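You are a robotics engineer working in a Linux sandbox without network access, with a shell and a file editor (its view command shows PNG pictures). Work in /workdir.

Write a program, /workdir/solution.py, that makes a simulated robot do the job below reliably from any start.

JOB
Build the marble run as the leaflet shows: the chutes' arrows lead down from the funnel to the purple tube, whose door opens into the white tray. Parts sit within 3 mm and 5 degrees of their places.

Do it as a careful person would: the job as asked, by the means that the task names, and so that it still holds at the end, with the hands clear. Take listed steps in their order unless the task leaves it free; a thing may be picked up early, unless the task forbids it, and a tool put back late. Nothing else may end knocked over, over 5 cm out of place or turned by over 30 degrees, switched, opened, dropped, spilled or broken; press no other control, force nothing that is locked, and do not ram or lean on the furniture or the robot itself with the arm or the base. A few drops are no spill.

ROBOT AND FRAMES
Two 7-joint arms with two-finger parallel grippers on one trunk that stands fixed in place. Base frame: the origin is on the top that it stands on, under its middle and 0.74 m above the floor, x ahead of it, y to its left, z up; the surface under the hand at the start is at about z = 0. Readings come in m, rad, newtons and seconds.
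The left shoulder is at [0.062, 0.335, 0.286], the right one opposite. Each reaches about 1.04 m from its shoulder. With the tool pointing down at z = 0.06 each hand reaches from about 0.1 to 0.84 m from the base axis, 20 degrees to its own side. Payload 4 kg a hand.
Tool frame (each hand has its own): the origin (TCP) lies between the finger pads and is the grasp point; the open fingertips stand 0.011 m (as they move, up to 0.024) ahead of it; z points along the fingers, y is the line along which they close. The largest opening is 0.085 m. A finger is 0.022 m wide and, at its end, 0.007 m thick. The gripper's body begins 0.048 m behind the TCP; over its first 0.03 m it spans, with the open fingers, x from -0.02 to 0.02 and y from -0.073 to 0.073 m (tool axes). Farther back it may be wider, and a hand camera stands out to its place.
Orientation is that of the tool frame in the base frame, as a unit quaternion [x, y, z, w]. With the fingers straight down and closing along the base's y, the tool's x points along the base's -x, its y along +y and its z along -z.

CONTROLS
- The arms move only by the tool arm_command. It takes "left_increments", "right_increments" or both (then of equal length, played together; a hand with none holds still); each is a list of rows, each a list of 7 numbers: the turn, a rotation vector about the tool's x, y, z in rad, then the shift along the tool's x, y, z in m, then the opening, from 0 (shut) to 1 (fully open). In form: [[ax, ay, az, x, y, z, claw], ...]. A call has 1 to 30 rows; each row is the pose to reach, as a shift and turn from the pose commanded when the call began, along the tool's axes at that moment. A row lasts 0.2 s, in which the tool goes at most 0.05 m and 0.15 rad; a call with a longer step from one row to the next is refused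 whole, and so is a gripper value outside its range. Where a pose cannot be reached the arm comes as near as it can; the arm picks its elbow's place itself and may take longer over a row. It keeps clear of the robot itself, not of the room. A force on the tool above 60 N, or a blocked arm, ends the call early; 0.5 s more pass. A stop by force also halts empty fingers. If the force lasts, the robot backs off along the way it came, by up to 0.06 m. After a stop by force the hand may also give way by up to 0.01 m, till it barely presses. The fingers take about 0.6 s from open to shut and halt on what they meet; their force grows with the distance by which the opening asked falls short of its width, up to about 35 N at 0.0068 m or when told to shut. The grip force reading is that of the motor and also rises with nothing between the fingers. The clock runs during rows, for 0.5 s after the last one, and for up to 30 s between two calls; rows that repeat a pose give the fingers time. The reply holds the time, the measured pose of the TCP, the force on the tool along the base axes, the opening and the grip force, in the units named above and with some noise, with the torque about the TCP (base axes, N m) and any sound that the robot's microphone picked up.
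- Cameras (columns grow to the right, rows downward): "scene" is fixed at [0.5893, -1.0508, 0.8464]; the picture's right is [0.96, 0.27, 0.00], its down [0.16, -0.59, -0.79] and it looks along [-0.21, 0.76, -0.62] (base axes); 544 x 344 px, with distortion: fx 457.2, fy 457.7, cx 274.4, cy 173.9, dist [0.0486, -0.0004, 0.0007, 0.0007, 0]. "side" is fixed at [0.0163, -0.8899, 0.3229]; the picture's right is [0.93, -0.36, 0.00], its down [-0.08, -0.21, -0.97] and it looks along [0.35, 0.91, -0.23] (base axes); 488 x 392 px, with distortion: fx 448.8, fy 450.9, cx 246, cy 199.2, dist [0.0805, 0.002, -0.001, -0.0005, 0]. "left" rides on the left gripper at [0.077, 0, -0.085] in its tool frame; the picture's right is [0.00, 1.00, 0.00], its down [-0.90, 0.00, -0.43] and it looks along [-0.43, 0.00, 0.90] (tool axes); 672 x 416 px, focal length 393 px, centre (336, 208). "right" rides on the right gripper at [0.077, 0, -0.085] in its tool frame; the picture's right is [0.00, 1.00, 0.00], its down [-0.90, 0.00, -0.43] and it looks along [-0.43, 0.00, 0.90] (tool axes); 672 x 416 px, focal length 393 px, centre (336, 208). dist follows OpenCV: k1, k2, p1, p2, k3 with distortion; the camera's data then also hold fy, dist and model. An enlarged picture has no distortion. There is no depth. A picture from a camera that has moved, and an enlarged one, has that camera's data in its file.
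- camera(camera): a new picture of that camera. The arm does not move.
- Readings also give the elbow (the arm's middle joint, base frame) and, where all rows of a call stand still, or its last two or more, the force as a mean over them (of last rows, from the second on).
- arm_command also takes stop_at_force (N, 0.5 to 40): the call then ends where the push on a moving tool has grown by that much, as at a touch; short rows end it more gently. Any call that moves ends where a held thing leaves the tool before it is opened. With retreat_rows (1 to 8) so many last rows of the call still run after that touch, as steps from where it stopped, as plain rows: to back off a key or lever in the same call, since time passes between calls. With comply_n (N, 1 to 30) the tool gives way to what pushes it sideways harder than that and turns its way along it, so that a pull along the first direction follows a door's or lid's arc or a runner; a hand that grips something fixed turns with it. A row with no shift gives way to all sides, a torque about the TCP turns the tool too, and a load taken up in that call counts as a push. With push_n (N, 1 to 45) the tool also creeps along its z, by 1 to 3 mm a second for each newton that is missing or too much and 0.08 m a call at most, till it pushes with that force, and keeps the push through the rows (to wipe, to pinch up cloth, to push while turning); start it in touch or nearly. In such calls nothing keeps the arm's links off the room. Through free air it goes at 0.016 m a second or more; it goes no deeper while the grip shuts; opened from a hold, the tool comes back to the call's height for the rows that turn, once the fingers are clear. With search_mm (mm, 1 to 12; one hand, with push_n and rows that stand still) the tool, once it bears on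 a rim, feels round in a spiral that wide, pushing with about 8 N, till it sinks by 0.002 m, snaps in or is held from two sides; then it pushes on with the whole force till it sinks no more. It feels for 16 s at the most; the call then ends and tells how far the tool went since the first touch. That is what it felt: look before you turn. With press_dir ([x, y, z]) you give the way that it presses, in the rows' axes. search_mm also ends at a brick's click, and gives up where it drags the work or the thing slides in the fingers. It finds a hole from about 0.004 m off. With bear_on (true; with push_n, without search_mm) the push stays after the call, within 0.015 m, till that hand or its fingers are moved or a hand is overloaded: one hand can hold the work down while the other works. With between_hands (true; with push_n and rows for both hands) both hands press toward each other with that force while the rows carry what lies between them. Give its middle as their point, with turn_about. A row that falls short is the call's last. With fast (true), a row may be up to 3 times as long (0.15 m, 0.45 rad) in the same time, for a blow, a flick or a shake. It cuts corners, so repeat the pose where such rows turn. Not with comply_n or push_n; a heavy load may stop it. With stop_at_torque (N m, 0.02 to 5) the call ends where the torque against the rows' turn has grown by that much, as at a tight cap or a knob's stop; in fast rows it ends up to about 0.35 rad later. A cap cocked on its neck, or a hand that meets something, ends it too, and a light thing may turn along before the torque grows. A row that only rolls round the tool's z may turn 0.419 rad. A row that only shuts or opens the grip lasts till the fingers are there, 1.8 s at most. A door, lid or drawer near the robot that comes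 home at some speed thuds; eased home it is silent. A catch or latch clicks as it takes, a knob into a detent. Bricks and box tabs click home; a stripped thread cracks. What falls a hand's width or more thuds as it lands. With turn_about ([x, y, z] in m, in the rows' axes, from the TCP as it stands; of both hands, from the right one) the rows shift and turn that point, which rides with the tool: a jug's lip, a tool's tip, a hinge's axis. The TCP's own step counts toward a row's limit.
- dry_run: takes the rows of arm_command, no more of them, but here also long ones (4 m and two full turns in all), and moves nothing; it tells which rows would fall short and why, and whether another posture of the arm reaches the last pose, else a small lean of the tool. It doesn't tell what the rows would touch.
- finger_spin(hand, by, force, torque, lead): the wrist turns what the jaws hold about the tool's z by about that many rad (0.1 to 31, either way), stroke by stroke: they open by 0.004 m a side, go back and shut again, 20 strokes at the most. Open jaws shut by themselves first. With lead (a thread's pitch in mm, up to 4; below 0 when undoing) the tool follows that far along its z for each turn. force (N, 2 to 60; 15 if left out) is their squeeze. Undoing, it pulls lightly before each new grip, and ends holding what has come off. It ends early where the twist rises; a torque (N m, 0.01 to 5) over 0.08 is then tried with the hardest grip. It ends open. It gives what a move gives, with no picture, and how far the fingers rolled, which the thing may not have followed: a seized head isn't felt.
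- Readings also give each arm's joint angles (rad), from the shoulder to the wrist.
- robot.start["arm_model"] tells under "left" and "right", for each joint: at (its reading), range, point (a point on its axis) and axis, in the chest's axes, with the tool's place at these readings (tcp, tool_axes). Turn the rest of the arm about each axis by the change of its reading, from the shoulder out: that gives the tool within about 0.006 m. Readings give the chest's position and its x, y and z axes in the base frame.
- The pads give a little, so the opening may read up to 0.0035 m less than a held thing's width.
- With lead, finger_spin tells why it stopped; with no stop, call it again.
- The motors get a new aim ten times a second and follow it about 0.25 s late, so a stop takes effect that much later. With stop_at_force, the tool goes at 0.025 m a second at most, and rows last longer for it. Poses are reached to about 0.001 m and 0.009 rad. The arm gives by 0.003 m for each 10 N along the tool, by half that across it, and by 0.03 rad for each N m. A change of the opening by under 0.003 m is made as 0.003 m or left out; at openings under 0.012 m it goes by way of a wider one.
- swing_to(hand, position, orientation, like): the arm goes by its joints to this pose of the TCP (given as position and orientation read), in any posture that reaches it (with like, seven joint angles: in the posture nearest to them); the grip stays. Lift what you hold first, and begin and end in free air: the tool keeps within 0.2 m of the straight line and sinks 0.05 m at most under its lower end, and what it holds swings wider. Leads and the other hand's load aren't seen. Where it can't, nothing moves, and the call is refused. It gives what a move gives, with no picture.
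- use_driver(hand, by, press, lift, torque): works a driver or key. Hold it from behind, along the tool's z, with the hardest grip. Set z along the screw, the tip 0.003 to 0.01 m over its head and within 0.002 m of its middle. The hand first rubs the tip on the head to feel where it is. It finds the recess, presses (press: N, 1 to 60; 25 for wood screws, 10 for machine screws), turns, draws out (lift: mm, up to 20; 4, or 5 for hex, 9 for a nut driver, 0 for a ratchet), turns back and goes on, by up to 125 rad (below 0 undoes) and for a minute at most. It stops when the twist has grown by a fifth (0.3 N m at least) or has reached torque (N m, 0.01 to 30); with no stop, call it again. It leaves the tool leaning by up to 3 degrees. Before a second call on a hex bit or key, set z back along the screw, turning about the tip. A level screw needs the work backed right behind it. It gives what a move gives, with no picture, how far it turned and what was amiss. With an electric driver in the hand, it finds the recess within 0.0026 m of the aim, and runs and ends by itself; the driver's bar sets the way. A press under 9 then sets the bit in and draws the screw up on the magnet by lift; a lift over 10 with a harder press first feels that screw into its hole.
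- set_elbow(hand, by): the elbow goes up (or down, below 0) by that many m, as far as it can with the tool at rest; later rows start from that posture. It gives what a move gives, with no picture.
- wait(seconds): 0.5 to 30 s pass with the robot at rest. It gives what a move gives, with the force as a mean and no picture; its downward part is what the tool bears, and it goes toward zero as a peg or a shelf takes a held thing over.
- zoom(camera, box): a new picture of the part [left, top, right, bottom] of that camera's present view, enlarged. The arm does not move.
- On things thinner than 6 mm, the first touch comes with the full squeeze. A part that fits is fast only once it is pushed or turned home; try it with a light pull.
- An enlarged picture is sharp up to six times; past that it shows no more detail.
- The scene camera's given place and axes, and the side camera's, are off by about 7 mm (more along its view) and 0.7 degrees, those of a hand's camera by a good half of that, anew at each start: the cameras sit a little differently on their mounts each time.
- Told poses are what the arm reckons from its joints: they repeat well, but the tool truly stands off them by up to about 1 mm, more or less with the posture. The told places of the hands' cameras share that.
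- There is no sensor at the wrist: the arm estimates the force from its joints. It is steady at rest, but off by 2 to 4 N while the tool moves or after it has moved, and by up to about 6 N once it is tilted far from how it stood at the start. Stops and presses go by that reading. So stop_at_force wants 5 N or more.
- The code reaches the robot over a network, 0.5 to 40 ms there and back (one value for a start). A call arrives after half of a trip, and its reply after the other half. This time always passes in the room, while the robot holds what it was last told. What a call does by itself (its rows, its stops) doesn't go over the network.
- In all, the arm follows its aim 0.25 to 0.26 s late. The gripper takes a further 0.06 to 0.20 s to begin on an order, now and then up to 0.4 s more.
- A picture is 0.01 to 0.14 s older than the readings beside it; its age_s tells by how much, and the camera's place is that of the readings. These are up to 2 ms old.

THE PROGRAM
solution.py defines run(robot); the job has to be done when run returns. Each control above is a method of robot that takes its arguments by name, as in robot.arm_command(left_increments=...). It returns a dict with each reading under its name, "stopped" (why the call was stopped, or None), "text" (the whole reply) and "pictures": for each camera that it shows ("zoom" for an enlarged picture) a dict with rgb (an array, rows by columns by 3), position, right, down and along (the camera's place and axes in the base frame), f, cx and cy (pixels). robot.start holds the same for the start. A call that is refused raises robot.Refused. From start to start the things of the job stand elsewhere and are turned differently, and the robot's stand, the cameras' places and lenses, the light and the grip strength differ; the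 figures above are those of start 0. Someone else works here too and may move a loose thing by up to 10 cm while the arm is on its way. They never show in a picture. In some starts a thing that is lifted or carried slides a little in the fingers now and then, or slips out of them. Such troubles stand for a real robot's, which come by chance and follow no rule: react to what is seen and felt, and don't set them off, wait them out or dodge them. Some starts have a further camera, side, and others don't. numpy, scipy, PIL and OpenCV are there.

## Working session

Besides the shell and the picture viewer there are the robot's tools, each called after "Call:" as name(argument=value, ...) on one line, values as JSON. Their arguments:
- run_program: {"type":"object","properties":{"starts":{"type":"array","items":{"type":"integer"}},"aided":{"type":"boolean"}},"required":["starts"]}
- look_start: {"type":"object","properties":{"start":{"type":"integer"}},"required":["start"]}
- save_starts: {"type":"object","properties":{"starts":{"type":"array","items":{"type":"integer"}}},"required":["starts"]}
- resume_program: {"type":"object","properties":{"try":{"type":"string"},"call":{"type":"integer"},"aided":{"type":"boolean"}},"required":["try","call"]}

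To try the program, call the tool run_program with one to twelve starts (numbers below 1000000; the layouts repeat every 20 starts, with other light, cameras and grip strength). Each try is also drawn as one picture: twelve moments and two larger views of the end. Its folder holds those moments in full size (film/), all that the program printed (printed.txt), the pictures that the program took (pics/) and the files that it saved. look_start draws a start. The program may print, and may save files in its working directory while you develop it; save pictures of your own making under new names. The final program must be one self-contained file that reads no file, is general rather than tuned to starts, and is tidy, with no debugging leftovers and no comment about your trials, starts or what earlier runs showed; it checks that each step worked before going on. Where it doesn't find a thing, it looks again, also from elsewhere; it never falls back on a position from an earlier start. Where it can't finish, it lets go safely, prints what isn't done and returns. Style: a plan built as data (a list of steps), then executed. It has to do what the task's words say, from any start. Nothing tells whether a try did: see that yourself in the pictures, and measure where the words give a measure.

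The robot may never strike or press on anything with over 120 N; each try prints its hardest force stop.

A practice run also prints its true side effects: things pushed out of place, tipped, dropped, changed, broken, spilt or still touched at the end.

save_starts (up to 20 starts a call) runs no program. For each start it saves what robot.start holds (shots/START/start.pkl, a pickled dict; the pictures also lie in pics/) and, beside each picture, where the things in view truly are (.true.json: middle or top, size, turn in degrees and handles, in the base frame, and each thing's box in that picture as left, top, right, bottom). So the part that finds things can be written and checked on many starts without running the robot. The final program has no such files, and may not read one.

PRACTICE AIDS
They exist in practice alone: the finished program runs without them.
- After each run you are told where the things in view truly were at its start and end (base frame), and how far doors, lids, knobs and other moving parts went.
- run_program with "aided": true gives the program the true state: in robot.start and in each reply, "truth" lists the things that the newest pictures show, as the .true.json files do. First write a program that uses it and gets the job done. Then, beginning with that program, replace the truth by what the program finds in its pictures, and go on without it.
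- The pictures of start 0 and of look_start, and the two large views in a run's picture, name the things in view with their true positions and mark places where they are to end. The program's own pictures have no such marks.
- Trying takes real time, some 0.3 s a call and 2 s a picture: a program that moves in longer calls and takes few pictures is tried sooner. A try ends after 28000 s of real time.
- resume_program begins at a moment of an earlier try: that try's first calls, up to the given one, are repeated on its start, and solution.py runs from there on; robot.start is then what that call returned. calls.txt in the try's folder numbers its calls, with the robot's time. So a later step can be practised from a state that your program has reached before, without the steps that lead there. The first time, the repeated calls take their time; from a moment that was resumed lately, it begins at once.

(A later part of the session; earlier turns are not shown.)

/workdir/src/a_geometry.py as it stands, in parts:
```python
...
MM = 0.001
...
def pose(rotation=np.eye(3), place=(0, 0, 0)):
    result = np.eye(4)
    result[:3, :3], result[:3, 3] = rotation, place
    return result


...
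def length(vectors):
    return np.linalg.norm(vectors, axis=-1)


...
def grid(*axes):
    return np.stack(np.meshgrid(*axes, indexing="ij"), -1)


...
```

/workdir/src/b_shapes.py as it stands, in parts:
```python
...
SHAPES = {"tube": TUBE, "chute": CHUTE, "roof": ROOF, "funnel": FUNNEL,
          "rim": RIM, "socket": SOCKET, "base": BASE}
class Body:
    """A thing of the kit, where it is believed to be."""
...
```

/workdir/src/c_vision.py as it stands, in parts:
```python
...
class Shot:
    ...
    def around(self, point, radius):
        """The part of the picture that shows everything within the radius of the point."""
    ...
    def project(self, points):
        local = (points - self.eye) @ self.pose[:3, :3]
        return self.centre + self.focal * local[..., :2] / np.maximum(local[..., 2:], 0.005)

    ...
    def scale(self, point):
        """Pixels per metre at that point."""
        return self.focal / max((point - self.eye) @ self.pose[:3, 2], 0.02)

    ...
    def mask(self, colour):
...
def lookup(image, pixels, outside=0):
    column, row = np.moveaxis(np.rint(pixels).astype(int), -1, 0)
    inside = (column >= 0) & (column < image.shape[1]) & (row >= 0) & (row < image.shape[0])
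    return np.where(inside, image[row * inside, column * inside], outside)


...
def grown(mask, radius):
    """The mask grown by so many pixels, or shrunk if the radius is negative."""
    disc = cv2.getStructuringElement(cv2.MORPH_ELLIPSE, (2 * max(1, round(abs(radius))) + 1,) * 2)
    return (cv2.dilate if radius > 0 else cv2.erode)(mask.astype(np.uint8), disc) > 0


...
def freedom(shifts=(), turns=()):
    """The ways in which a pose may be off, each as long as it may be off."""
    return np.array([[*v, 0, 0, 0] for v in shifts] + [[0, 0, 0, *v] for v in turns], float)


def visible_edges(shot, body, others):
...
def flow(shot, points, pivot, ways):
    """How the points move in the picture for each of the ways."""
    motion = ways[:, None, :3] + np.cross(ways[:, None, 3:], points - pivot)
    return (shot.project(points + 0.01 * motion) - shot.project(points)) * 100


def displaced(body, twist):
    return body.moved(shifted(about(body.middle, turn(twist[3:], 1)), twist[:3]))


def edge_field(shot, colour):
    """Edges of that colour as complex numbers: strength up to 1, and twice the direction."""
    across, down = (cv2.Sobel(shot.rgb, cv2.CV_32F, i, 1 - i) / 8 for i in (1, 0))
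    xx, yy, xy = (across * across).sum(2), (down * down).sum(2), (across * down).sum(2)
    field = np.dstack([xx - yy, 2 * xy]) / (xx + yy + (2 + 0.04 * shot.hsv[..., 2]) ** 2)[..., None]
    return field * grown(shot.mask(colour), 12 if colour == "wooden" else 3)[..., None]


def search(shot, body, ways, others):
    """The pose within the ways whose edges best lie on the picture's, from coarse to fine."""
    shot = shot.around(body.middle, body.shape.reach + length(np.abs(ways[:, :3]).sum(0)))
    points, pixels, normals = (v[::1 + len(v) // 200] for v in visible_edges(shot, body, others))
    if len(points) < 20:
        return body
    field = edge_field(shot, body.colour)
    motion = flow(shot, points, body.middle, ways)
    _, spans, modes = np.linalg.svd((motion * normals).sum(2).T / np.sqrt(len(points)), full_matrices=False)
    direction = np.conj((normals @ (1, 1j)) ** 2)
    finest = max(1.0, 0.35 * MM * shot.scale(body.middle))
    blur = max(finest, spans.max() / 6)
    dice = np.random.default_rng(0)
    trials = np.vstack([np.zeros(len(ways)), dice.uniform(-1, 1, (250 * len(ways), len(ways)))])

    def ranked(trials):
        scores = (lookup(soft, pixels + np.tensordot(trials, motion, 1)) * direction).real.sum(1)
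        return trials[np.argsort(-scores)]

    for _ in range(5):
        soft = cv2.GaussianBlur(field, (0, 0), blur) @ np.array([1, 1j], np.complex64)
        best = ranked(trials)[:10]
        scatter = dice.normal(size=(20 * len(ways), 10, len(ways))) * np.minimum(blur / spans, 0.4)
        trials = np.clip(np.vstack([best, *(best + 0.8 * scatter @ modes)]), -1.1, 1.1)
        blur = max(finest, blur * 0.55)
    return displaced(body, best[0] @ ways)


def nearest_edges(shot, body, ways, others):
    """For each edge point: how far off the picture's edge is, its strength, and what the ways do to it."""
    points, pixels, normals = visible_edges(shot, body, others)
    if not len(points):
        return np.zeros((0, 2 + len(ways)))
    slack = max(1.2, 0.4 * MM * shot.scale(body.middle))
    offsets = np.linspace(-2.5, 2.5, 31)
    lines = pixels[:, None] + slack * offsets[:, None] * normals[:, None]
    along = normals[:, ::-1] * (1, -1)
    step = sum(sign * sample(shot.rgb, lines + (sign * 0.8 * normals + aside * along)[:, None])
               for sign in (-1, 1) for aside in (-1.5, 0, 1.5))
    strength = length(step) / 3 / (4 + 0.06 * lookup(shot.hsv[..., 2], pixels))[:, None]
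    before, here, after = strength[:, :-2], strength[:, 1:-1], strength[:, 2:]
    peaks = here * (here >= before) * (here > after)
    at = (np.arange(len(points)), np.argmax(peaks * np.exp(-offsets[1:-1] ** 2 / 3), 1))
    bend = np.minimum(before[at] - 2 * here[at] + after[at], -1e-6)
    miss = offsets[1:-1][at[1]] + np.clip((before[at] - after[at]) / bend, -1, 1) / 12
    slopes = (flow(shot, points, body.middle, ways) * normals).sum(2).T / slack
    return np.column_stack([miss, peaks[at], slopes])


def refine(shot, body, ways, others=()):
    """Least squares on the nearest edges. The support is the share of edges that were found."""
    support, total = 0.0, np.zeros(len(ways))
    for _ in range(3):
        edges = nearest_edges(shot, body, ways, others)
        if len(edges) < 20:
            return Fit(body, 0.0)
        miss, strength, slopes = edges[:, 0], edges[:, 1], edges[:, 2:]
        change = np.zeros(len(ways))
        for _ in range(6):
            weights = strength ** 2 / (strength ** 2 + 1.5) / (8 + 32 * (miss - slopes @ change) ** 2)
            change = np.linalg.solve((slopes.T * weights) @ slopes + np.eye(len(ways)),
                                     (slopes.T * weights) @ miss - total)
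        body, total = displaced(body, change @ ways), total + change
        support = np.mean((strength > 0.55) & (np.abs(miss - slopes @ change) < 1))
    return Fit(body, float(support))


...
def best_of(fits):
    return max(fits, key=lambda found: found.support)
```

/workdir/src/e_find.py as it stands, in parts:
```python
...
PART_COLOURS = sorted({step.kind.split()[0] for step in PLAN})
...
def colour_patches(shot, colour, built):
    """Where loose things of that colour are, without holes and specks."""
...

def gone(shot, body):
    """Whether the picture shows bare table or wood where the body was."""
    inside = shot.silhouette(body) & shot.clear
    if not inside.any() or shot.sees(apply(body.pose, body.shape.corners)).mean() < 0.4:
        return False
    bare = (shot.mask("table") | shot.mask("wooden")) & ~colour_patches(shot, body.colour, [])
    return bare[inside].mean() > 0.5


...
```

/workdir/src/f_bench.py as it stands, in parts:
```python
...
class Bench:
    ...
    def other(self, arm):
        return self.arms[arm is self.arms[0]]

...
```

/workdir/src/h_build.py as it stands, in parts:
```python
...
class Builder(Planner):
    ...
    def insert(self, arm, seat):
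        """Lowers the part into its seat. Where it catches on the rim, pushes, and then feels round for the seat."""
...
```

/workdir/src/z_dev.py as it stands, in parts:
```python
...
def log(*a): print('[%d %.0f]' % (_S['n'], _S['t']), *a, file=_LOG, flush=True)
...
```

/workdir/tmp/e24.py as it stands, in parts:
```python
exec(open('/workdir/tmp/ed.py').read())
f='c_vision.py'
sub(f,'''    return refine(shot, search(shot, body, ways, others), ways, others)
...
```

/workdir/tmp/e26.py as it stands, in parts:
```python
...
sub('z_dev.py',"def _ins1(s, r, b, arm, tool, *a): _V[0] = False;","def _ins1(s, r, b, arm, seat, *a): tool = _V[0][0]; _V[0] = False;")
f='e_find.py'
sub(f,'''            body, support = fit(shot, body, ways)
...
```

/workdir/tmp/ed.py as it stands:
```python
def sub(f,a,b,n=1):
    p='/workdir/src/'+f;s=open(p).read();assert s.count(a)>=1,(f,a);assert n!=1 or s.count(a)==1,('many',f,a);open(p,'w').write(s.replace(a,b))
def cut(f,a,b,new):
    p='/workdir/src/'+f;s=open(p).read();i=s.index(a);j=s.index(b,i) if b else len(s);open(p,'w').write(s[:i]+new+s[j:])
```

```bash
cd /workdir && cat src/g_plan.py src/z_dev.py; cat tmp/lg.sh tmp/ed.py tmp/dv.py; ls runs | tail -20
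```

```text
# ---------------------------------------------------------------------------- choosing grasps

# Width between the fingers, height of the gripped point, and how far the fingertips reach past it.
HOLDS = {"tube": (0.036, 0.030, 0.014), "chute": (0.026, 0.022, 0.012),
         "roof": (0.036, 0.0145, 0.005), "funnel": (0.0565, 0.032, 0.012)}
TILTS = np.radians([0, 12, -12, 24, -24, 36, -36, 45, -45, 54, 62])
PLAY = 0.012  # how much wider than a part the fingers open
HOVER = 0.068
Grasp = namedtuple("Grasp", "cost arm tool width body goals final")


def hovers(tools):
    """The two poses over each tool pose from which the camera sees past the fingers to the seat."""
    above = shifted(tools, Z * HOVER)
    above[..., :2, 3] -= tools[..., :2, 2] * np.where(tools[..., 2:3, 0] > 0, 0.12, 0.05)
    return np.array([above @ pose(place=Y * aside) for aside in (-0.068, 0.068)])


def side_grips(body):
    """Tool poses that hold the part by its sides, each with its width and how awkward it is."""
    width, height, past = HOLDS[body.form]
    if body.fallen:
        yaws = heading(body.pose[:, 2]) + YAWS[::12]
    elif body.shape is EXIT:
        yaws = heading(-body.pose[:, 0]) + np.linspace(-0.5, 0.5, 5)
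    else:
        yaws = heading(body.pose[:, 0]) + YAWS[::1 if body.round else 12]
    if body.lean > 3:
        yaws = heading(body.pose[:, 0]) + YAWS
    floor = apply(body.pose, body.shape.corners)[:, 2].min() + (0.003 if body.fallen else 0.0095)
    for yaw, tilt in itertools.product(yaws, TILTS):
        axes = pointing(yaw, tilt)
        tip = apply(body.pose, Z * height) + axes[:, 2] * past
        tip[2] = max(tip[2], floor + 0.011 * abs(np.sin(tilt)))
        off_door = axes[:, 1] @ body.pose[:3, 0] if body.shape is EXIT and not body.fallen else 0
        yield pose(axes, tip - axes[:, 2] * fingertip(width)), width, 2 * abs(tilt) + 3 * off_door ** 2


def end_grips(chute):
    """Grips along a chute, on a mouth or a spigot. With these it can also be rolled over."""
    for end, aside, tilt in itertools.product((-1, 1), (-1, 1), TILTS):
        axes = pointing(heading(chute.pose[:, 0]) + aside * np.pi / 2, tilt)
        _, across, up = axes[:, 2] @ chute.pose[:3, :3]
        width, height = (0.036, 0.033 + 0.011 * abs(across)) if up < 0.1 else (0.0294, 0.007 - 0.011 * abs(across))
        tip = apply(chute.pose, (end * SPAN / 2, 0.009 * across, height))
        yield pose(axes, tip - axes[:, 2] * fingertip(width)), width, 1 + 2 * abs(tilt)


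def grips(body, final=True):
    """The grips that the part allows. A final grip is one with which it can be built in."""
    chute = body.form == "chute"
    found = [] if chute and body.fallen else list(side_grips(body))
    found += end_grips(body) if chute and not final else []
    return [np.array(column) for column in zip(*found)]


def cheapest(costs, surcharge, limit=np.inf):
    """The lowest cost plus surcharge under the limit, and its index. Surcharges are worked out on demand."""
    lowest, best = np.inf, None
    for index in np.argsort(costs):
        if costs[index] >= min(lowest, limit):
            break
        total = costs[index] + surcharge(index)
        if total < min(lowest, limit):
            lowest, best = total, index
    return lowest, best


class Planner(Bench):
    def goal_poses(self, step):
        goal = self.goal(step)
        return np.array([goal.spun(yaw).pose for yaw in (YAWS if goal.round else [0])])

    def crowding(self, tool, width, bodies, wish=0.001):
        """What speaks against the open hand being there; infinite where it would hit something."""
        local = gripper_points(width + PLAY)
        points = apply(tool, local)
        margins = 0.1 * np.clip(length(local) - 0.04, 0, 0.08)
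        gap = (self.clearance(points, bodies) - margins).min()
        if gap < 0.001 or (points[:, 2] - margins).min() < 0.002:
            return np.inf
        low = points[points[:, 2] < CARRY][::3]
        wider = low + 0.008 * unit((low - tool[:3, 3]) * (1, 1, 0))
        return 3 * max(0, 1 - gap / wish) ** 2 + self.doubt(np.vstack([low, wider])).sum() / 25

    def placing_crowding(self, tool, width, bodies):
        gap = min(self.surroundings(apply(view, gripper_points(width + PLAY))).min() for view in hovers(tool))
        return self.crowding(tool, width, bodies) if gap > 0.008 else np.inf

    def placing_strain(self, arm, tools, start):
        roll = np.abs(arm.posture(tools)[..., 6] - arm.posture(start)[..., None, 6])
        lean = np.arccos(np.clip(-tools[..., 2, 2], -1, 1))
        costs = self.strain(arm, np.array([tools, *hovers(tools)])).max(0) + 0.08 * roll + 0.5 * lean
        return np.where((lean < 1.1) & (np.abs(tools[..., 2, 1]) < 0.25), costs, np.inf)

    def best_goal(self, arm, goals):
        """The best of the goals for the part in the hand; or None."""
        tools, others = goals @ inverse(arm.load.pose), self.neighbours(arm.load.moved(arm.pose))
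        _, index = cheapest(self.placing_strain(arm, tools, arm.pose),
                            lambda index: self.placing_crowding(tools[index], arm.load_width, others))
        return None if index is None else goals[index]

    def arms_grasp(self, arm, body, goals, final, limit):
        tools, widths, costs = grips(body, final)
        costs += self.strain(arm, np.array([tools, shifted(tools, Z * CARRY)])).max(0)
        costs += 0.08 * np.abs(arm.posture(tools)[:, 6] - arm.joints[6]) + length(body.middle - arm.pose[:3, 3])
        tools, widths, costs = (column[costs < limit] for column in (tools, widths, costs))
        placing = goals @ (inverse(body.pose) @ tools)[:, None]
        strains, others = self.placing_strain(arm, placing, tools), self.neighbours(body)

        def surcharge(index):
            taking = self.crowding(tools[index], widths[index], others, 0.015)
            setting, _ = cheapest(strains[index] - strains[index].min() + taking,
                                  lambda goal: self.placing_crowding(placing[index, goal], widths[index], others))
            return setting

        cost, index = cheapest(costs + strains.min(1, initial=np.inf), surcharge, limit)
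        return None if index is None else Grasp(cost, arm, tools[index], widths[index], body, goals, final)

    def best_grasp(self, bodies, goals, final=True):
        """The best way to take one of the bodies so that the same arm can set it at one of the goals; or None."""
        best = None
        for body, arm in itertools.product(bodies, self.arms):
            best = self.arms_grasp(arm, body, goals, final, best.cost if best else np.inf) or best
        return best

    def free_poses(self, body, roll):
        """Poses in which the part could rest on bare table with room around it."""
        cell, corner = 0.01, np.array([0, -0.5, 0])
        places = corner + grid(np.arange(65), np.arange(105), [0.5])[:, :, 0] * cell
        bare = ~ndimage.binary_opening(self.doubt(places) > 0, np.ones((2, 2)))
        bare &= self.clearance(places, self.neighbours(body)) > 0
        room = ndimage.distance_transform_edt(bare).T * cell
        dice = np.random.default_rng(0)
        spots = dice.uniform((0.12, -0.35, -np.pi), (self.depths.min() - 0.04, 0.45, np.pi), (1500, 3))
        rests = itertools.cycle([resting(body.kind, side * roll, 0, (0, 0, 0)).pose for side in (1, -1)])
        poses = np.array([pose(turn(Z, yaw), (x, y, 0)) @ next(rests) for x, y, yaw in spots])
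        gaps = np.array([lookup(room, (apply(rest, body.shape.corners) - corner)[:, :2] / cell).min() for rest in poses])
        order = np.argsort(0.05 * length(spots[:, :2] - MIDDLE) - np.minimum(gaps, 0.05))
        return poses[order[gaps[order] > 0.015][:80]]

    def stopovers(self, body, roll, goals):
        """Places on the table from which the part, resting that way, is easily taken to one of the goals."""
        onward = [self.best_grasp([Body(body.kind, rest)], goals, final=roll == 0)
                  for rest in self.free_poses(body, roll)]
        onward = sorted(filter(None, onward), key=lambda grasp: grasp.cost)[:30]
        return np.reshape([grasp.body.pose for grasp in onward if grasp.cost < onward[0].cost + 0.8], (-1, 4, 4))

    def route(self, body, goals):
        """The first grasp on the part's way to one of the goals; or None.

        Where no arm can do it well in one go, the part is set down in between, and a fallen
        part is turned a quarter toward upright each time."""
        direct = None if body.fallen else self.best_grasp([body], goals)
        if direct and direct.cost < 2.6:
            return direct
        for roll in [0, np.pi / 2, np.pi][:1 + body.fallen + (body.lean > 2.5)]:
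            goals = self.stopovers(body, roll, goals)
            grasp = self.best_grasp([body], goals, final=False)
            if grasp and not (direct and direct.cost < grasp.cost + 0.8):
                return grasp
        return direct




import time as _time, traceback as _tb
np.set_printoptions(precision=2, suppress=True, linewidth=200)
_LOG = open('log.txt', 'w'); _S = {'n': 0, 't': 0, 'pics': 0}
def log(*a): print('[%d %.0f]' % (_S['n'], _S['t']), *a, file=_LOG, flush=True)
def _wrap(cls, name, after=None, before=None):
    old = getattr(cls, name)
    def new(self, *a, **k):
        b = before(self, *a, **k) if before else None
        try: r = old(self, *a, **k)
        except Trouble as e:
            if not getattr(e, 'logged', 0): log('TROUBLE', name, e); e.logged = 1
            raise
        if after: after(self, r, b, *a, **k)
        return r
    setattr(cls, name, new)
def _b(b): return '%s %s yaw %.1f lean %.1f' % (b.kind, (b.middle / MM).round(1), np.degrees(heading(b.pose[:, 0])), np.degrees(b.lean))
_fit = fit; _V = [False]
def fit(shot, body, ways, others=()):
    r = _fit(shot, body, ways, others)
    if _tb.extract_stack(limit=2)[0].name not in ('sight', 'socket_rays', '<genexpr>'):
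        log('    fit', body.kind, 'd(tool)', (r.body.pose - body.pose)[:3, 3] @ shot.tool[:3, :3] / MM, 'r', np.degrees(rotation_vector(r.body.pose @ inverse(body.pose)) @ shot.tool[:3, :3]), 'sup %.2f' % r.support)
    return r
_wrap(Bench, 'calibrate', lambda s, r, b, arm: log('cal', arm.side, arm.mount[:3, 3] / MM, rotation_vector(arm.mount) * 1e3, _b(s.base), list(s.room.values())))
_wrap(Bench, 'get_bearings', lambda s, r, b: [log('  ', _b(x.body), '%.2f' % x.mark, x.turned) for v in s.sightings.values() for x in v])
_wrap(Bench, 'fly'); _wrap(Bench, 'account_for', lambda s, r, b, k: b and log('  found', [(_b(x.body), round(float(x.mark), 2)) for x in s.sightings[k]]), lambda s, k: len(s.sightings[k]) < s.wanted[k] and (log('SEARCH', k) or 1))
_wrap(Builder, 'do', before=lambda s, step: log('=====', step))
_wrap(Builder, 'fetch'); _wrap(Builder, 'place'); _wrap(Builder, 'recover', before=lambda s, *a: log('RECOVER', a[1:])); _wrap(Builder, 'sits', lambda s, r, b, step: log('  SITS', step.kind, r))
_wrap(Builder, 'door_askew', lambda s, r, b: log('  DOOR %.1f' % np.degrees(r)))
_best = best_of
def best_of(fits):
    fits = list(fits); r = _best(fits)
    if _tb.extract_stack(limit=2)[0].name != 'sight' and len(fits) > 1: log('    best', ' '.join('%.2f' % f.support for f in fits), _b(r.body))
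    return r
_wrap(Builder, 'locate_base', lambda s, r, b, shots: log('BASE', r, s.base and _b(s.base)))
_wrap(Builder, 'inspect', lambda s, r, b, body, arm, yaw: log('inspect', arm.side, _b(body), '->', r and (_b(r), [round(float(x.mark), 2) for x in s.sightings[r.kind] if x.body is r])))
_wrap(Builder, 'take', lambda s, r, b, g: log('picked w', g.arm.width), lambda s, g: log('pick', g.arm.side, 'cost %.2f' % g.cost, 'yaw %.0f tilt %.0f' % (np.degrees(heading(g.tool[:, 0])), np.degrees(np.arcsin(g.tool[2, 0])))))
_wrap(Builder, 'put_down', lambda s, r, b, arm, *a: log('PUT', _b(s.sightings[b][0].body), 'tilt %.0f' % np.degrees(np.arcsin(arm.pose[2, 0]))), lambda s, arm, *a: arm.load.kind)
_wrap(Builder, 'regard_load', lambda s, r, b, arm, *a: log('  load', arm.load.pose[:3, 3] / MM, np.degrees(arm.load.pose[:2, 2]), 'SLID' if np.abs(apply(arm.load.pose, b.shape.corners) - apply(b.pose, b.shape.corners)).max() > .003 else ''), lambda s, arm, *a: arm.load)
_wrap(Builder, 'locate', lambda s, r, b, arm, tool, marks: log('  seat' if arm.load else '  CHECK', None if r is None else r.ravel() / MM))
def _ins0(s, arm, seat, *a): _V[0] = (seat @ inverse(arm.load.pose),)
def _ins1(s, r, b, arm, seat, *a): tool = _V[0][0]; _V[0] = False; log('  INSERT', r, (arm.pose - tool)[:3, 3] @ tool[:3, :3] / MM)
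_wrap(Builder, 'insert', _ins1, _ins0)
def _cmd(s, r, b, tools, **k):
    if _V[0]: log('    cmd', (s.pose - _V[0][0])[:3, 3] @ _V[0][0][:3, :3] / MM, 'f', s.force, 'search' if 'search_mm' in k else 'push' if 'push_n' in k else '', (r or '')[29:70])
    elif r: log('    STOP', s.side, r, s.pose[:3, 3], s.force, s.width, s.joints)
_wrap(Arm, 'command', _cmd)
class _Robot:
    def __init__(s, r): s.r = r
    def __getattr__(s, k):
        v = getattr(s.r, k)
        if k in ('start', 'Refused'): return v
        def call(**kw):
            _S['n'] += 1; o = v(**kw); _S['t'] = o.get('clock', _S['t']); _S['pics'] += len(o['pictures'])
            if 'sound' in o['text'] or 'heard' in o['text']: log('SOUND', [l for l in o['text'].split('\n') if 'sound' in l or 'heard' in l])
            return o
        return call
_run = run
def run(robot):
    t = _time.time()
    try: _run(_Robot(robot))
    finally: log('END real %.0f cpu %.0f pics %d' % (_time.time() - t, _time.process_time(), _S['pics']))
#!/bin/sh
# brief log
grep -E "=====|TROUBLE|STOP|SOUND|SEARCH|search|pick |END|$2NOTHING" runs/$1/log.txt | sed -e "s/Step(kind=//; s/stopped in row.*//; s/np.float64//" | cut -c1-${3:-150}
def sub(f,a,b,n=1):
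    p='/workdir/src/'+f;s=open(p).read();assert s.count(a)>=1,(f,a);assert n!=1 or s.count(a)==1,('many',f,a);open(p,'w').write(s.replace(a,b))
def cut(f,a,b,new):
    p='/workdir/src/'+f;s=open(p).read();i=s.index(a);j=s.index(b,i) if b else len(s);open(p,'w').write(s[:i]+new+s[j:])
import glob,json,sys,time,pickle
sys.path.insert(0,'/workdir/tmp')
for _f in sorted(glob.glob('/workdir/src/[a-y]_*.py')): exec(compile(open(_f).read(),_f,'exec'))
from tr import truth
np.set_printoptions(precision=2,suppress=True,linewidth=170)
def pic(f):
    c=json.load(open(f[:-3]+'json'));c['rgb']=cv2.imread(f)[...,::-1];return c
KIND={'marble run base':'wooden base','purple exit tube':'purple tube','pink turret roof':'pink roof'}
def tbodies(s):
    out=[]
    for t in truth(s%20):
        k=KIND.get(t['name'],t['name'])
        if k.split()[-1] in SHAPES: out.append(Body(k,pose(turn(Z,np.radians(t['yaw'])),[*t['centre'][:2],0])))
    return out
def draw(shot,bodies,others=(),up=2,crop=True,size=400):
    im=cv2.resize(np.clip(shot.rgb[...,::-1]*1.3,0,255).astype(np.uint8),None,fx=up,fy=up,interpolation=cv2.INTER_CUBIC);al=[]
    for b in bodies:
        _,px,_=visible_edges(shot,b,others);al.append(px)
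        for p in (px+.5)*up-.5: cv2.circle(im,tuple((p*8).round().astype(int)),6,(255,255,255) if b.form!='base' else (0,0,255),-1,cv2.LINE_AA,3)
    if crop and al and len(np.vstack(al)):
        px=np.vstack(al)*up;c=(px.min(0)+px.max(0))/2;h=int((px.max(0)-px.min(0)).max()*1.15)+10
        im=cv2.getRectSubPix(im,(h,h),tuple(map(float,c)))
    if crop: im=cv2.resize(im,(size,size),interpolation=cv2.INTER_AREA)
    return im
def sheet(ims,cols,out='/workdir/tmp/a.png'):
    ims=list(ims)
    while len(ims)%cols: ims.append(ims[0]*0)
    cv2.imwrite(out,np.vstack([np.hstack(ims[i:i+cols]) for i in range(0,len(ims),cols)]))
import re
def runinfo(run):
    L=open(f'/workdir/runs/{run}/log.txt').read();M={};G={}
    for side,a,b in re.findall(r'cal (\w+) \[(.*?)\] \[(.*?)\]',L):
        M[side]=pose(turn(np.array(b.split(),float)*1e-3,1),np.array(a.split(),float)*MM)
        G[side]=balance(pic(sorted(glob.glob(f'/workdir/runs/{run}/pics/*{side}.png'))[1]))
    return M,G
def rshot(run,name,opening=.052,side=None):
    M,G=runinfo(run);side=side or name.split('_')[1].split('.')[0]
    return Shot(pic(f'/workdir/runs/{run}/pics/{name}'+('' if name.endswith('png') else '.png')),M[side],G[side],opening)
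011_start19
011_start6
012_start1
012_start11
012_start2
012_start7
013_start15
013_start17
018_start17
018_start65
018_start66
018_start89
019_start103
019_start104
019_start107
019_start108
019_start112
019_start114
019_start116
019_start17
```

```bash
cd /workdir && tmp/lg.sh 019_start17 "RECOVER|PUT|SLID|DOOR|SITS|found|" 200
```

```text
[50 90] ===== 'purple tube', level=0, columns=('tray',))
[55 121] TROUBLE fetch the purple tube is no longer where it was
[55 121] RECOVER (1,)
[57 124] ===== 'purple tube', level=0, columns=('tray',))
[57 124] SEARCH purple tube
[59 126]   found [('purple tube [452.7 -68.3  22. ] yaw -133.1 lean 0.0', 0.83)]
[66 142] pick right cost 0.24 yaw 43 tilt 0
[76 157]   load [ 4.39 -0.03 64.93] [-4.    0.38] SLID
[77 159] TROUBLE insert the purple tube left the fingers over its seat
[77 159] RECOVER (2,)
[79 162] ===== 'purple tube', level=0, columns=('tray',))
[79 162] SEARCH purple tube
[81 165]   found [('purple tube [331.2 134.   36. ] yaw 0.0 lean 0.0', 0.84)]
[87 182] pick left cost 2.96 yaw -2 tilt -12
[92 189]   load [ 9.04 -0.38 34.7 ] [-12.13  -0.32] SLID
[104 207]   SITS purple tube True
[107 213]   DOOR 0.1
[107 213] ===== 'yellow tube', level=0, columns=('left',))
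[111 219] pick left cost 0.14 yaw -105 tilt 0
[128 243]   SITS yellow tube True
[128 243] ===== 'yellow tube', level=0, columns=('right',))
[132 248] pick left cost 0.14 yaw -135 tilt 0
[149 271]   SITS yellow tube True
[149 271] ===== 'green chute', level=1, columns=('left', 'tray'))
[153 278] pick left cost 0.88 yaw -95 tilt 0
[170 304]   SITS green chute True
[172 306]   DOOR 0.3
[172 306] ===== 'yellow tube', level=1, columns=('right',))
[177 312] pick left cost 0.16 yaw -180 tilt 0
[194 334]   SITS yellow tube True
[194 334] ===== 'blue chute', level=2, columns=('right', 'left'))
[198 342] pick left cost 3.28 yaw -89 tilt -45
[204 357]   load [22.9  -0.65 35.05] [-42.25   0.41] SLID
[216 375]   SITS blue chute True
[216 375] ===== 'yellow tube', level=2, columns=('tray',))
[223 389] pick right cost 0.14 yaw -180 tilt 0
[232 402]   load [-0.61 -0.07 42.29] [-0.55 -0.11] SLID
[240 413]   SITS yellow tube True
[240 413] ===== 'orange chute', level=3, columns=('tray', 'right'))
[246 424] pick left cost 1.11 yaw 96 tilt 0
[264 454]   SITS orange chute True
[264 454] ===== 'yellow tube', level=3, columns=('left',))
[268 458] pick left cost 0.65 yaw 0 tilt 0
[287 484]   SITS yellow tube True
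[287 484] ===== 'pink roof', level=4, columns=('right',))
[291 489] pick left cost 0.14 yaw 30 tilt 0
[300 502]   load [ 1.83 -0.59 35.75] [-1.27  0.3 ] SLID
[308 513]   SITS pink roof True
[308 513] ===== 'red chute', level=4, columns=('left', 'tray'))
[313 520] pick left cost 1.40 yaw 76 tilt -12
[331 551]   SITS red chute True
[331 551] ===== 'pink roof', level=5, columns=('tray',))
[336 556] pick left cost 0.75 yaw -165 tilt 0
[339 562]     STOP left 
[339 562] TROUBLE take the pink roof did not come up with the hand
[339 562] RECOVER (1,)
[341 564] ===== 'pink roof', level=5, columns=('tray',))
[341 564] SEARCH pink roof
[344 570]   found [('pink roof [517.3 -13.9  19. ] yaw 0.0 lean 0.0', 0.9)]
[349 579] pick left cost 0.78 yaw -180 tilt -12
[356 590]   load [ 5.43 -0.49 40.32] [-12.2   -0.04] SLID
[358 593]   load [ 3.88 -0.71 47.01] [-5.77 -0.04] SLID
[360 597] TROUBLE insert the pink roof left the fingers over its seat
[360 597] RECOVER (2,)
[362 600] ===== 'pink roof', level=5, columns=('tray',))
[362 600] SEARCH pink roof
[392 641] TROUBLE account_for no pink roof is to be seen
[392 641] RECOVER (3,)
[394 644] ===== 'pink roof', level=5, columns=('tray',))
[394 644] SEARCH pink roof
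[424 683] TROUBLE account_for no pink roof is to be seen
[424 683] RECOVER (4,)
[426 686] ===== 'pink roof', level=5, columns=('tray',))
[426 686] SEARCH pink roof
[456 725] TROUBLE account_for no pink roof is to be seen
[456 725] RECOVER (5,)
[458 728] ===== 'pink roof', level=5, columns=('tray',))
[458 728] SEARCH pink roof
[488 766] TROUBLE account_for no pink roof is to be seen
[488 766] RECOVER (6,)
[490 769] ===== 'pink roof', level=5, columns=('tray',))
[490 769] SEARCH pink roof
[520 808] TROUBLE account_for no pink roof is to be seen
[520 808] RECOVER (7,)
[522 811] ===== 'pink roof', level=5, columns=('tray',))
[522 811] SEARCH pink roof
[552 851] TROUBLE account_for no pink roof is to be seen
[556 858] END real 1012 cpu 122 pics 197
```

```bash
cd /workdir && for s in 103 104 107 108 112 114 116; do echo "== $s"; grep -E "TROUBLE|STOP|SOUND|SEARCH|search|push|END|RECOVER|PUT|SLID|DOOR" runs/019_start$s/log.txt | cut -c1-160; done
```

```text
== 103
[78 169]     cmd [0.27 0.33 0.46] f [0.39 0.92 5.78] push 
[88 183]   DOOR 0.7
[162 289]   DOOR 0.6
[226 390]     cmd [-0.65 -0.31  0.69] f [-0.67 -2.95  5.42] push 
[381 618] END real 874 cpu 82 pics 116
== 104
[75 159]   DOOR 0.4
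[108 213]   load [-0.65 -0.18 45.58] [0.21 0.26] SLID
[116 225]     cmd [-0.14 -0.44 -5.17] f [-4.39  1.54  7.45] push 
[118 229]     cmd [ 0.63 -0.37  1.24] f [-4.48  2.48  7.75] search : it sank and bears again, or is held fro
[139 267] PUT green chute [378.3 386.6  22. ] yaw -5.7 lean 0.0 tilt 0
[166 309]   DOOR 1.1
[196 357] TROUBLE fetch the blue chute is no longer where it was
[196 357] RECOVER (1,)
[198 360] SEARCH blue chute
[225 415] PUT blue chute [ 343.2 -189.2   22. ] yaw -149.5 lean 0.0 tilt -12
[235 432]   load [-1.24 -0.04 36.51] [ 2.   -0.07] SLID
[419 718] END real 951 cpu 113 pics 126
== 107
[79 166]     cmd [-0.1  -0.13  0.76] f [-0.38  2.08  5.1 ] push 
[90 181]   DOOR 1.6
[128 236]     cmd [ 0.05 -0.3  -5.52] f [-0.98  2.81  7.24] push 
[130 240]     cmd [-0.8   0.08  0.79] f [-0.79  2.26  8.11] search  it sank and bears again, or is held from
[163 292]   DOOR 2.4
[266 450] TROUBLE fetch the yellow tube is no longer where it was
[266 450] RECOVER (1,)
[268 453] SEARCH yellow tube
[398 647] END real 930 cpu 95 pics 124
== 108
[79 166]   DOOR 0.4
[151 272]   DOOR 0.2
[217 382]     cmd [0.29 0.5  0.81] f [-0.12  1.09  5.47] push 
[250 426] SEARCH yellow tube
[383 621] END real 855 cpu 85 pics 118
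== 112
[66 142]     cmd [-0.12  0.05  1.15] f [-1.82  2.22  5.47] push 
[76 156]   DOOR 1.3
[148 263]   DOOR 0.3
[372 596] END real 846 cpu 81 pics 114
== 114
[71 156]     cmd [ 0.37 -0.53 -6.23] f [-1.49  3.39  7.58] push 
[73 160]     cmd [-0.56  0.08  0.57] f [-0.97  2.74  5.89] search  it sank and bears again, or is held from
[83 174]   DOOR 0.4
[129 239]     cmd [ 0.22 -0.44 -6.18] f [-0.64  2.87  7.33] push 
[131 242]     cmd [0.35 0.35 0.53] f [-0.38  2.47  7.45] search  it sank and bears again, or is held from
[155 288] PUT green chute [148.1 -43.3  22. ] yaw -120.6 lean 0.0 tilt 0
[183 331]   DOOR 2.9
[400 651] END real 901 cpu 86 pics 120
== 116
[68 153]     cmd [-0.51  0.36 -5.58] f [-0.22 -1.05  7.18] push 
[70 157]     cmd [-1.25  0.22  0.33] f [-0.44 -2.17  8.19] search : it sank and bears again, or is held fro
[81 172]   DOOR 2.0
[155 297]   DOOR 0.2
[251 442] TROUBLE fetch the yellow tube is no longer where it was
[251 442] RECOVER (1,)
[253 445] SEARCH yellow tube
[320 553]     cmd [-0.24 -0.67  0.43] f [-2.99 -0.07  4.4 ] push 
[383 642] END real 854 cpu 82 pics 119
```

```bash
cd /workdir && cp -r src tmp/src_019 && cat > tmp/e1.py <<'EOF'
import sys; sys.path.insert(0,'/workdir/tmp')
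from ed import *
# multi-view fitting
cut('c_vision.py','def search(shot, body','def nearest_edges','''def search(shots, body, ways, others):
    """The pose within the ways whose edges best lie on the pictures', from coarse to fine."""
    views, slopes = [], []
    for shot in shots:
        shot = shot.around(body.middle, body.shape.reach + length(np.abs(ways[:, :3]).sum(0)))
        points, pixels, normals = (v[::1 + len(v) // 200] for v in visible_edges(shot, body, others))
        if len(points) >= 20:
            motion = flow(shot, points, body.middle, ways)
            views.append((edge_field(shot, body.colour), pixels, motion, np.conj((normals @ (1, 1j)) ** 2)))
            slopes.extend((motion * normals).sum(2).T)
    if not views:
        return body
    _, spans, modes = np.linalg.svd(slopes / np.sqrt(len(slopes)), full_matrices=False)
    finest = max(1.0, 0.35 * MM * shots[0].scale(body.middle))
    blur = max(finest, spans.max() / 6)
    dice = np.random.default_rng(0)
    trials = np.vstack([np.zeros(len(ways)), dice.uniform(-1, 1, (250 * len(ways), len(ways)))])

    def scores(field, pixels, motion, direction):
        soft = cv2.GaussianBlur(field, (0, 0), blur) @ np.array([1, 1j], np.complex64)
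        return (lookup(soft, pixels + np.tensordot(trials, motion, 1)) * direction).real.sum(1)

    for _ in range(5):
        best = trials[np.argsort(-sum(scores(*view) for view in views))[:10]]
        scatter = dice.normal(size=(20 * len(ways), 10, len(ways))) * np.minimum(blur / spans, 0.4)
        trials = np.clip(np.vstack([best, *(best + 0.8 * scatter @ modes)]), -1.1, 1.1)
        blur = max(finest, blur * 0.55)
    return displaced(body, best[0] @ ways)


''')
sub('c_vision.py','def refine(shot, body, ways, others=()):','def refine(shots, body, ways, others):')
sub('c_vision.py','edges = nearest_edges(shot, body, ways, others)','edges = np.vstack([nearest_edges(shot, body, ways, others) for shot in shots])')
sub('c_vision.py','''def fit(shot, body, ways, others=()):
    return refine(shot, search(shot, body, ways, others), ways, others)
''','''def fit_jointly(shots, body, ways, others=()):
    return refine(shots, search(shots, body, ways, others), ways, others)


def fit(shot, body, ways, others=()):
    return fit_jointly([shot], body, ways, others)
''')
sub('e_find.py','def gone(shot, body):','''def colour_votes(shots, places, colour, known):
    """For each place, how many pictures show that colour there, less those that show something else."""
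    votes = 0
    for shot in shots:
        covered = np.any([shot.mask(other) for other in PART_COLOURS], 0)
        evidence = np.select([colour_patches(shot, colour, known), grown(shot.mask(colour), 1), covered],
                             [1, 0, -0.3], -1)
        votes += lookup(evidence * shot.clear, shot.project(places))
    return votes


def rough_poses(shots, kind, spot, known):
    """Unlike poses near the spot in which the part's skin has its colour in most pictures, the best first."""
    colour, form = kind.split()
    shape, cell, count = SHAPES[form], 0.002, 300
    steps = np.arange(-shape.reach * 1.6 - 0.02, shape.reach * 1.6 + 0.02, cell)
    votes = ndimage.gaussian_filter(colour_votes(shots, spot + grid(steps, steps, steps), colour, known), 1)
    skin = (shape.corners - shape.middle)[:, None, None, :]
    dice = np.random.default_rng(0)
    turns, middles = Rotation.random(count, 0).as_matrix(), np.zeros((count, 3))
    scores = np.full(count, -np.inf)
    for stride in np.geomspace(0.4, 0.02, 400):
        new_turns = Rotation.from_rotvec(dice.normal(0, stride, (count, 3))).as_matrix() @ turns
        new_middles = middles + dice.normal(0, stride * shape.reach / 2, (count, 3))
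        cells = ((new_turns * skin).sum(-1) + new_middles - steps[0]) / cell
        new_scores = ndimage.map_coordinates(votes, cells.T, order=0, cval=-len(shots)).mean(1)
        better = new_scores > scores
        turns[better], middles[better], scores[better] = new_turns[better], new_middles[better], new_scores[better]
    bodies = []
    for index in np.argsort(-scores):
        body = Body(kind, pose(turns[index], spot + middles[index] - turns[index] @ shape.middle))
        axes = [2] if form != "chute" else [0, 2]
        if all(length((body.pose - other.pose).T[axes]).max() > 0.35 for other in bodies):
            bodies.append(body)
    return bodies[:24]


def sight_jointly(shots, kind, spot, known):
    """The pose of a part near the spot, however it lies or leans, from pictures from several sides."""
    def fitted(body, shift, angle):
        turns = body.pose[:3, :3].T[:3 if body.form == "chute" else 2]
        return fit_jointly(shots, body, freedom(np.eye(3) * shift, turns * angle), known)

    rough = sorted((fitted(body, 0.006, 0.25) for body in rough_poses(shots, kind, spot, known)),
                   key=lambda found: -found.support)
    return best_of(fitted(body, 0.003, 0.12) for body, _ in rough[:5])


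def gone(shot, body):''')
EOF
python3 tmp/e1.py && grep -n "refine(\|search(" src/*.py tmp/*.py | grep -v "^tmp/e1\|re.search" | head; cat tmp/tr.py; sed -n 1,60p tmp/ih.py
```

```text
src/c_vision.py:190:def search(shots, body, ways, others):
src/c_vision.py:241:def refine(shots, body, ways, others):
src/c_vision.py:260:    return refine(shots, search(shots, body, ways, others), ways, others)
tmp/e2.py:63:def refine(views, body, ways):
tmp/e2.py:82:    return refine([(shot, others)], search(shot, body, ways, others), ways)
tmp/e24.py:3:sub(f,'''    return refine(shot, search(shot, body, ways, others), ways, others)
tmp/e24.py:4:''','''    return refine(shot, search(shot, body, ways, others), ways, others)
tmp/e3.py:2:sub('c_vision.py','''def refine(views, body, ways):
tmp/e3.py:3:    """Least squares over pairs of a shot and the bodies in the way. Support is the share of edges found."""''','''def refine(shot, body, ways, others=()):
tmp/e3.py:6:sub('c_vision.py','refine([(shot, others)], search(shot, body, ways, others), ways)','refine(shot, search(shot, body, ways, others), ways, others)')
import json,glob,pickle
def truth(s):
    T={}
    for f in glob.glob(f'/workdir/shots/{s}/pics/*.true.json'):
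        for t in json.load(open(f))['things']:
            T[(t['name'],tuple(t.get('centre',t.get('top'))))]=t
    return sorted(T.values(),key=lambda t:t['name'])
if __name__=='__main__':
  for s in range(20):
    d=pickle.load(open(f'/workdir/shots/{s}/start.pkl','rb'))
    print('==',s,d['left_position'],d['right_position'],d['chest position'],list(d['pictures']))
    print('; '.join(f"{t['name'].replace('marble run ','').replace(' tube','').replace(' turret roof','').replace(' chute','C')} {t['centre'][0]:.2f},{t['centre'][1]:.2f}"+(f" y{t['yaw']:.0f}" if any(k in t['name'] for k in ('base','leaflet','chute')) else '')+(f" T{t['tilt']}" if t['tilt'] else '') for t in truth(s)))
from dv import *
@functools.lru_cache
def picmap(run):
    ns=[int(l.split()[0]) for l in open(f'/workdir/runs/{run}/calls.txt') if l.split()[3] in('zoom','camera')]
    fs=sorted(f.split('/')[-1] for f in glob.glob(f'/workdir/runs/{run}/pics/*.png') if '/000_' not in f)
    assert len(ns)==len(fs),(run,len(ns),len(fs));return dict(zip(ns,fs))
def shot_of(run,n,side,opening): return rshot(run,picmap(run)[n],opening,side)
def nominal(kind,tilt,flip=0):
    b=Body(kind,np.eye(4));tools,_,_=grips(b);i=int(np.argmin(abs(np.degrees(TILTS)-tilt)))+flip*len(TILTS)
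    return b.moved(inverse(tools[i]))
def episodes(run):
    """per pick: dict(kind, side, tilt, yaw, body, look=[n..], held=[n..])"""
    out=[];insp=None
    for l in open(f'/workdir/runs/{run}/log.txt'):
        if l[0]!='[': continue
        n=int(l[1:].split()[0])
        m=re.search(r"inspect (\w+) .*-> \('(\w+ \w+) \[(.*?)\] yaw (\S+) lean (\S+)'",l)
        if m: insp=(n,m)
        m=re.search(r'pick (\w+) cost \S+ yaw (\S+) tilt (\S+)',l)
        if m and insp:
            i=insp[1];p=np.array(i[3].split(),float)*MM
            out.append(dict(run=run,kind=i[2],side=m[1],iside=i[1],yaw=float(m[2]),tilt=float(m[3]),lean=float(i[5]),byaw=float(i[4]),place=(*p[:2],0),look=[insp[0],n],held=[],w=0));insp=None
            out[-1]['flip']=int(np.cos(np.radians(float(m[2])-float(i[4])))>0)
        elif m: out.append(dict(kind='none none',held=[],w=0))
        if 'picked w' in l: out[-1]['w']=float(l.split()[-1])
        if '  load ' in l: out[-1]['held'].append(n)
    return out
RUNS=[r.split('/')[-1] for r in sorted(glob.glob('/workdir/runs/*')) if int(r.split('/')[-1][:3]) >=12]
if __name__=='__main__':
    ims=[]
    E=[e for r in RUNS for e in episodes(r) if 'chute' in e['kind'] and abs(e['w']-.026)<.002];print(len(E))
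    for e in E: print(e['run'],e['kind'],e['side'],e['tilt'],e['flip'],e['look'],e['held'])
```

```bash
cd /workdir && python3 - <<'EOF'
import re,glob,numpy as np
np.set_printoptions(precision=2,suppress=True,linewidth=170)
for tag in ('CHECK','seat'):
    A=[]
    for f in glob.glob('runs/01[89]*/log.txt'):
        for l in open(f):
            m=re.search(r'\]   %s \[(.*)\]'%tag,l)
            if m: A+=list(np.array(m[1].split(),float).reshape(-1,3))
            elif '  %s None'%tag in l: print(f,l)
    A=np.array(A);print(tag,len(A),A.mean(0),A.std(0),A.min(0),A.max(0))
A=[]
for f in glob.glob('runs/019*/log.txt'):
    for l in open(f):
        m=re.search(r'INSERT True \[(.*)\]',l)
        if m: A.append(np.array(m[1].split(),float))
A=np.array(A);print(len(A),A.mean(0),A.std(0),A.min(0),A.max(0))
EOF
grep -E "load|seat|=====|INSERT" runs/019_start114/log.txt | head -40 | cut -c1-120; grep -n "zoom\|camera" runs/019_start114/calls.txt | head -3
```

```text
CHECK 224 [-0.02 -0.01  0.02] [0.45 0.48 0.41] [-1.57 -2.3  -0.97] [1.63 1.48 1.41]
seat 204 [-0.   -0.05 -0.02] [0.58 0.52 0.45] [-2.08 -2.11 -1.26] [2.34 1.53 1.3 ]
102 [-0.01 -0.03  0.36] [0.38 0.34 0.63] [-1.25 -0.71 -2.01] [0.93 0.93 1.53]
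[50 92] ===== Step(kind='purple tube', level=0, columns=('tray',))
[63 141]   load [ 0.68  0.01 40.34] [0.03 0.01] 
[65 144]   load [ 0.61  0.03 40.3 ] [ 0.33 -0.  ] 
[65 144]   seat [ 0.19  0.06 -0.02]
[67 147]   load [ 0.84  0.01 40.19] [-0. -0.] 
[70 152]   load [ 0.71  0.03 40.42] [-0.19  0.01] 
[72 156]   load [ 0.77  0.03 40.34] [-0.19  0.  ] 
[73 160]   INSERT True [-0.56  0.08  0.57]
[83 174] ===== Step(kind='yellow tube', level=0, columns=('left',))
[97 196]   load [-0.14 -0.07 39.83] [-0.33  0.11] 
[99 199]   load [-0.2  -0.04 39.88] [-0.31  0.11] 
[99 199]   seat [-0.44  0.25  0.37]
[101 201]   load [-0.25 -0.03 39.98] [-0.42  0.11] 
[103 206]   INSERT True [-0.16  0.39  0.85]
[109 212] ===== Step(kind='yellow tube', level=0, columns=('right',))
[121 227]   load [ 0.71 -0.05 39.94] [-0.1   0.23] 
[123 229]   load [ 0.7   0.01 40.13] [-0.34  0.23] 
[123 229]   seat [ 0.02 -0.   -0.02]
[125 232]   load [ 0.73 -0.05 39.85] [0.04 0.23] 
[128 236]   load [ 0.79 -0.04 39.83] [-0.1   0.23] 
[130 239]   load [ 0.71 -0.02 39.9 ] [-0.1   0.23] 
[131 242]   INSERT True [0.35 0.35 0.53]
[137 248] ===== Step(kind='green chute', level=1, columns=('left', 'tray'))
[151 280]   load [  0.84 -55.3   56.65] [0.01 0.23] 
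[166 306]   load [ 1.05 -0.07 34.39] [0.71 0.17] 
[168 309]   load [ 0.93 -0.06 34.5 ] [0.84 0.17] 
[168 309]   seat [ 0.61 -0.19 -0.36  0.4   0.26 -0.65]
[170 311]   load [ 0.84 -0.02 34.47] [0.97 0.17] 
[172 317]   INSERT True [0.42 0.33 0.05]
[183 331] ===== Step(kind='yellow tube', level=1, columns=('right',))
[194 348]   load [-0.19  0.33 39.72] [0.13 0.13] 
[196 351]   load [-0.07  0.27 39.52] [0.08 0.13] 
[196 351]   seat [-1.93 -0.05  0.28]
[198 353]   load [ 0.14  0.3  39.55] [-0.28  0.13] 
[200 358]   INSERT True [ 0.93 -0.13  0.82]
[206 364] ===== Step(kind='blue chute', level=2, columns=('right', 'left'))
[215 379]   load [-0.25  0.28 34.86] [0.16 0.15] 
[217 382]   load [-0.36  0.25 34.96] [0.25 0.15] 
[217 382]   seat [ 0.04  0.76 -0.3  -0.38 -0.19 -0.64]
[219 385]   load [-0.4   0.31 34.93] [0.34 0.15] 
6:6 22.2 s camera
8:8 24.4 s camera
10:10 26.0 s camera
```

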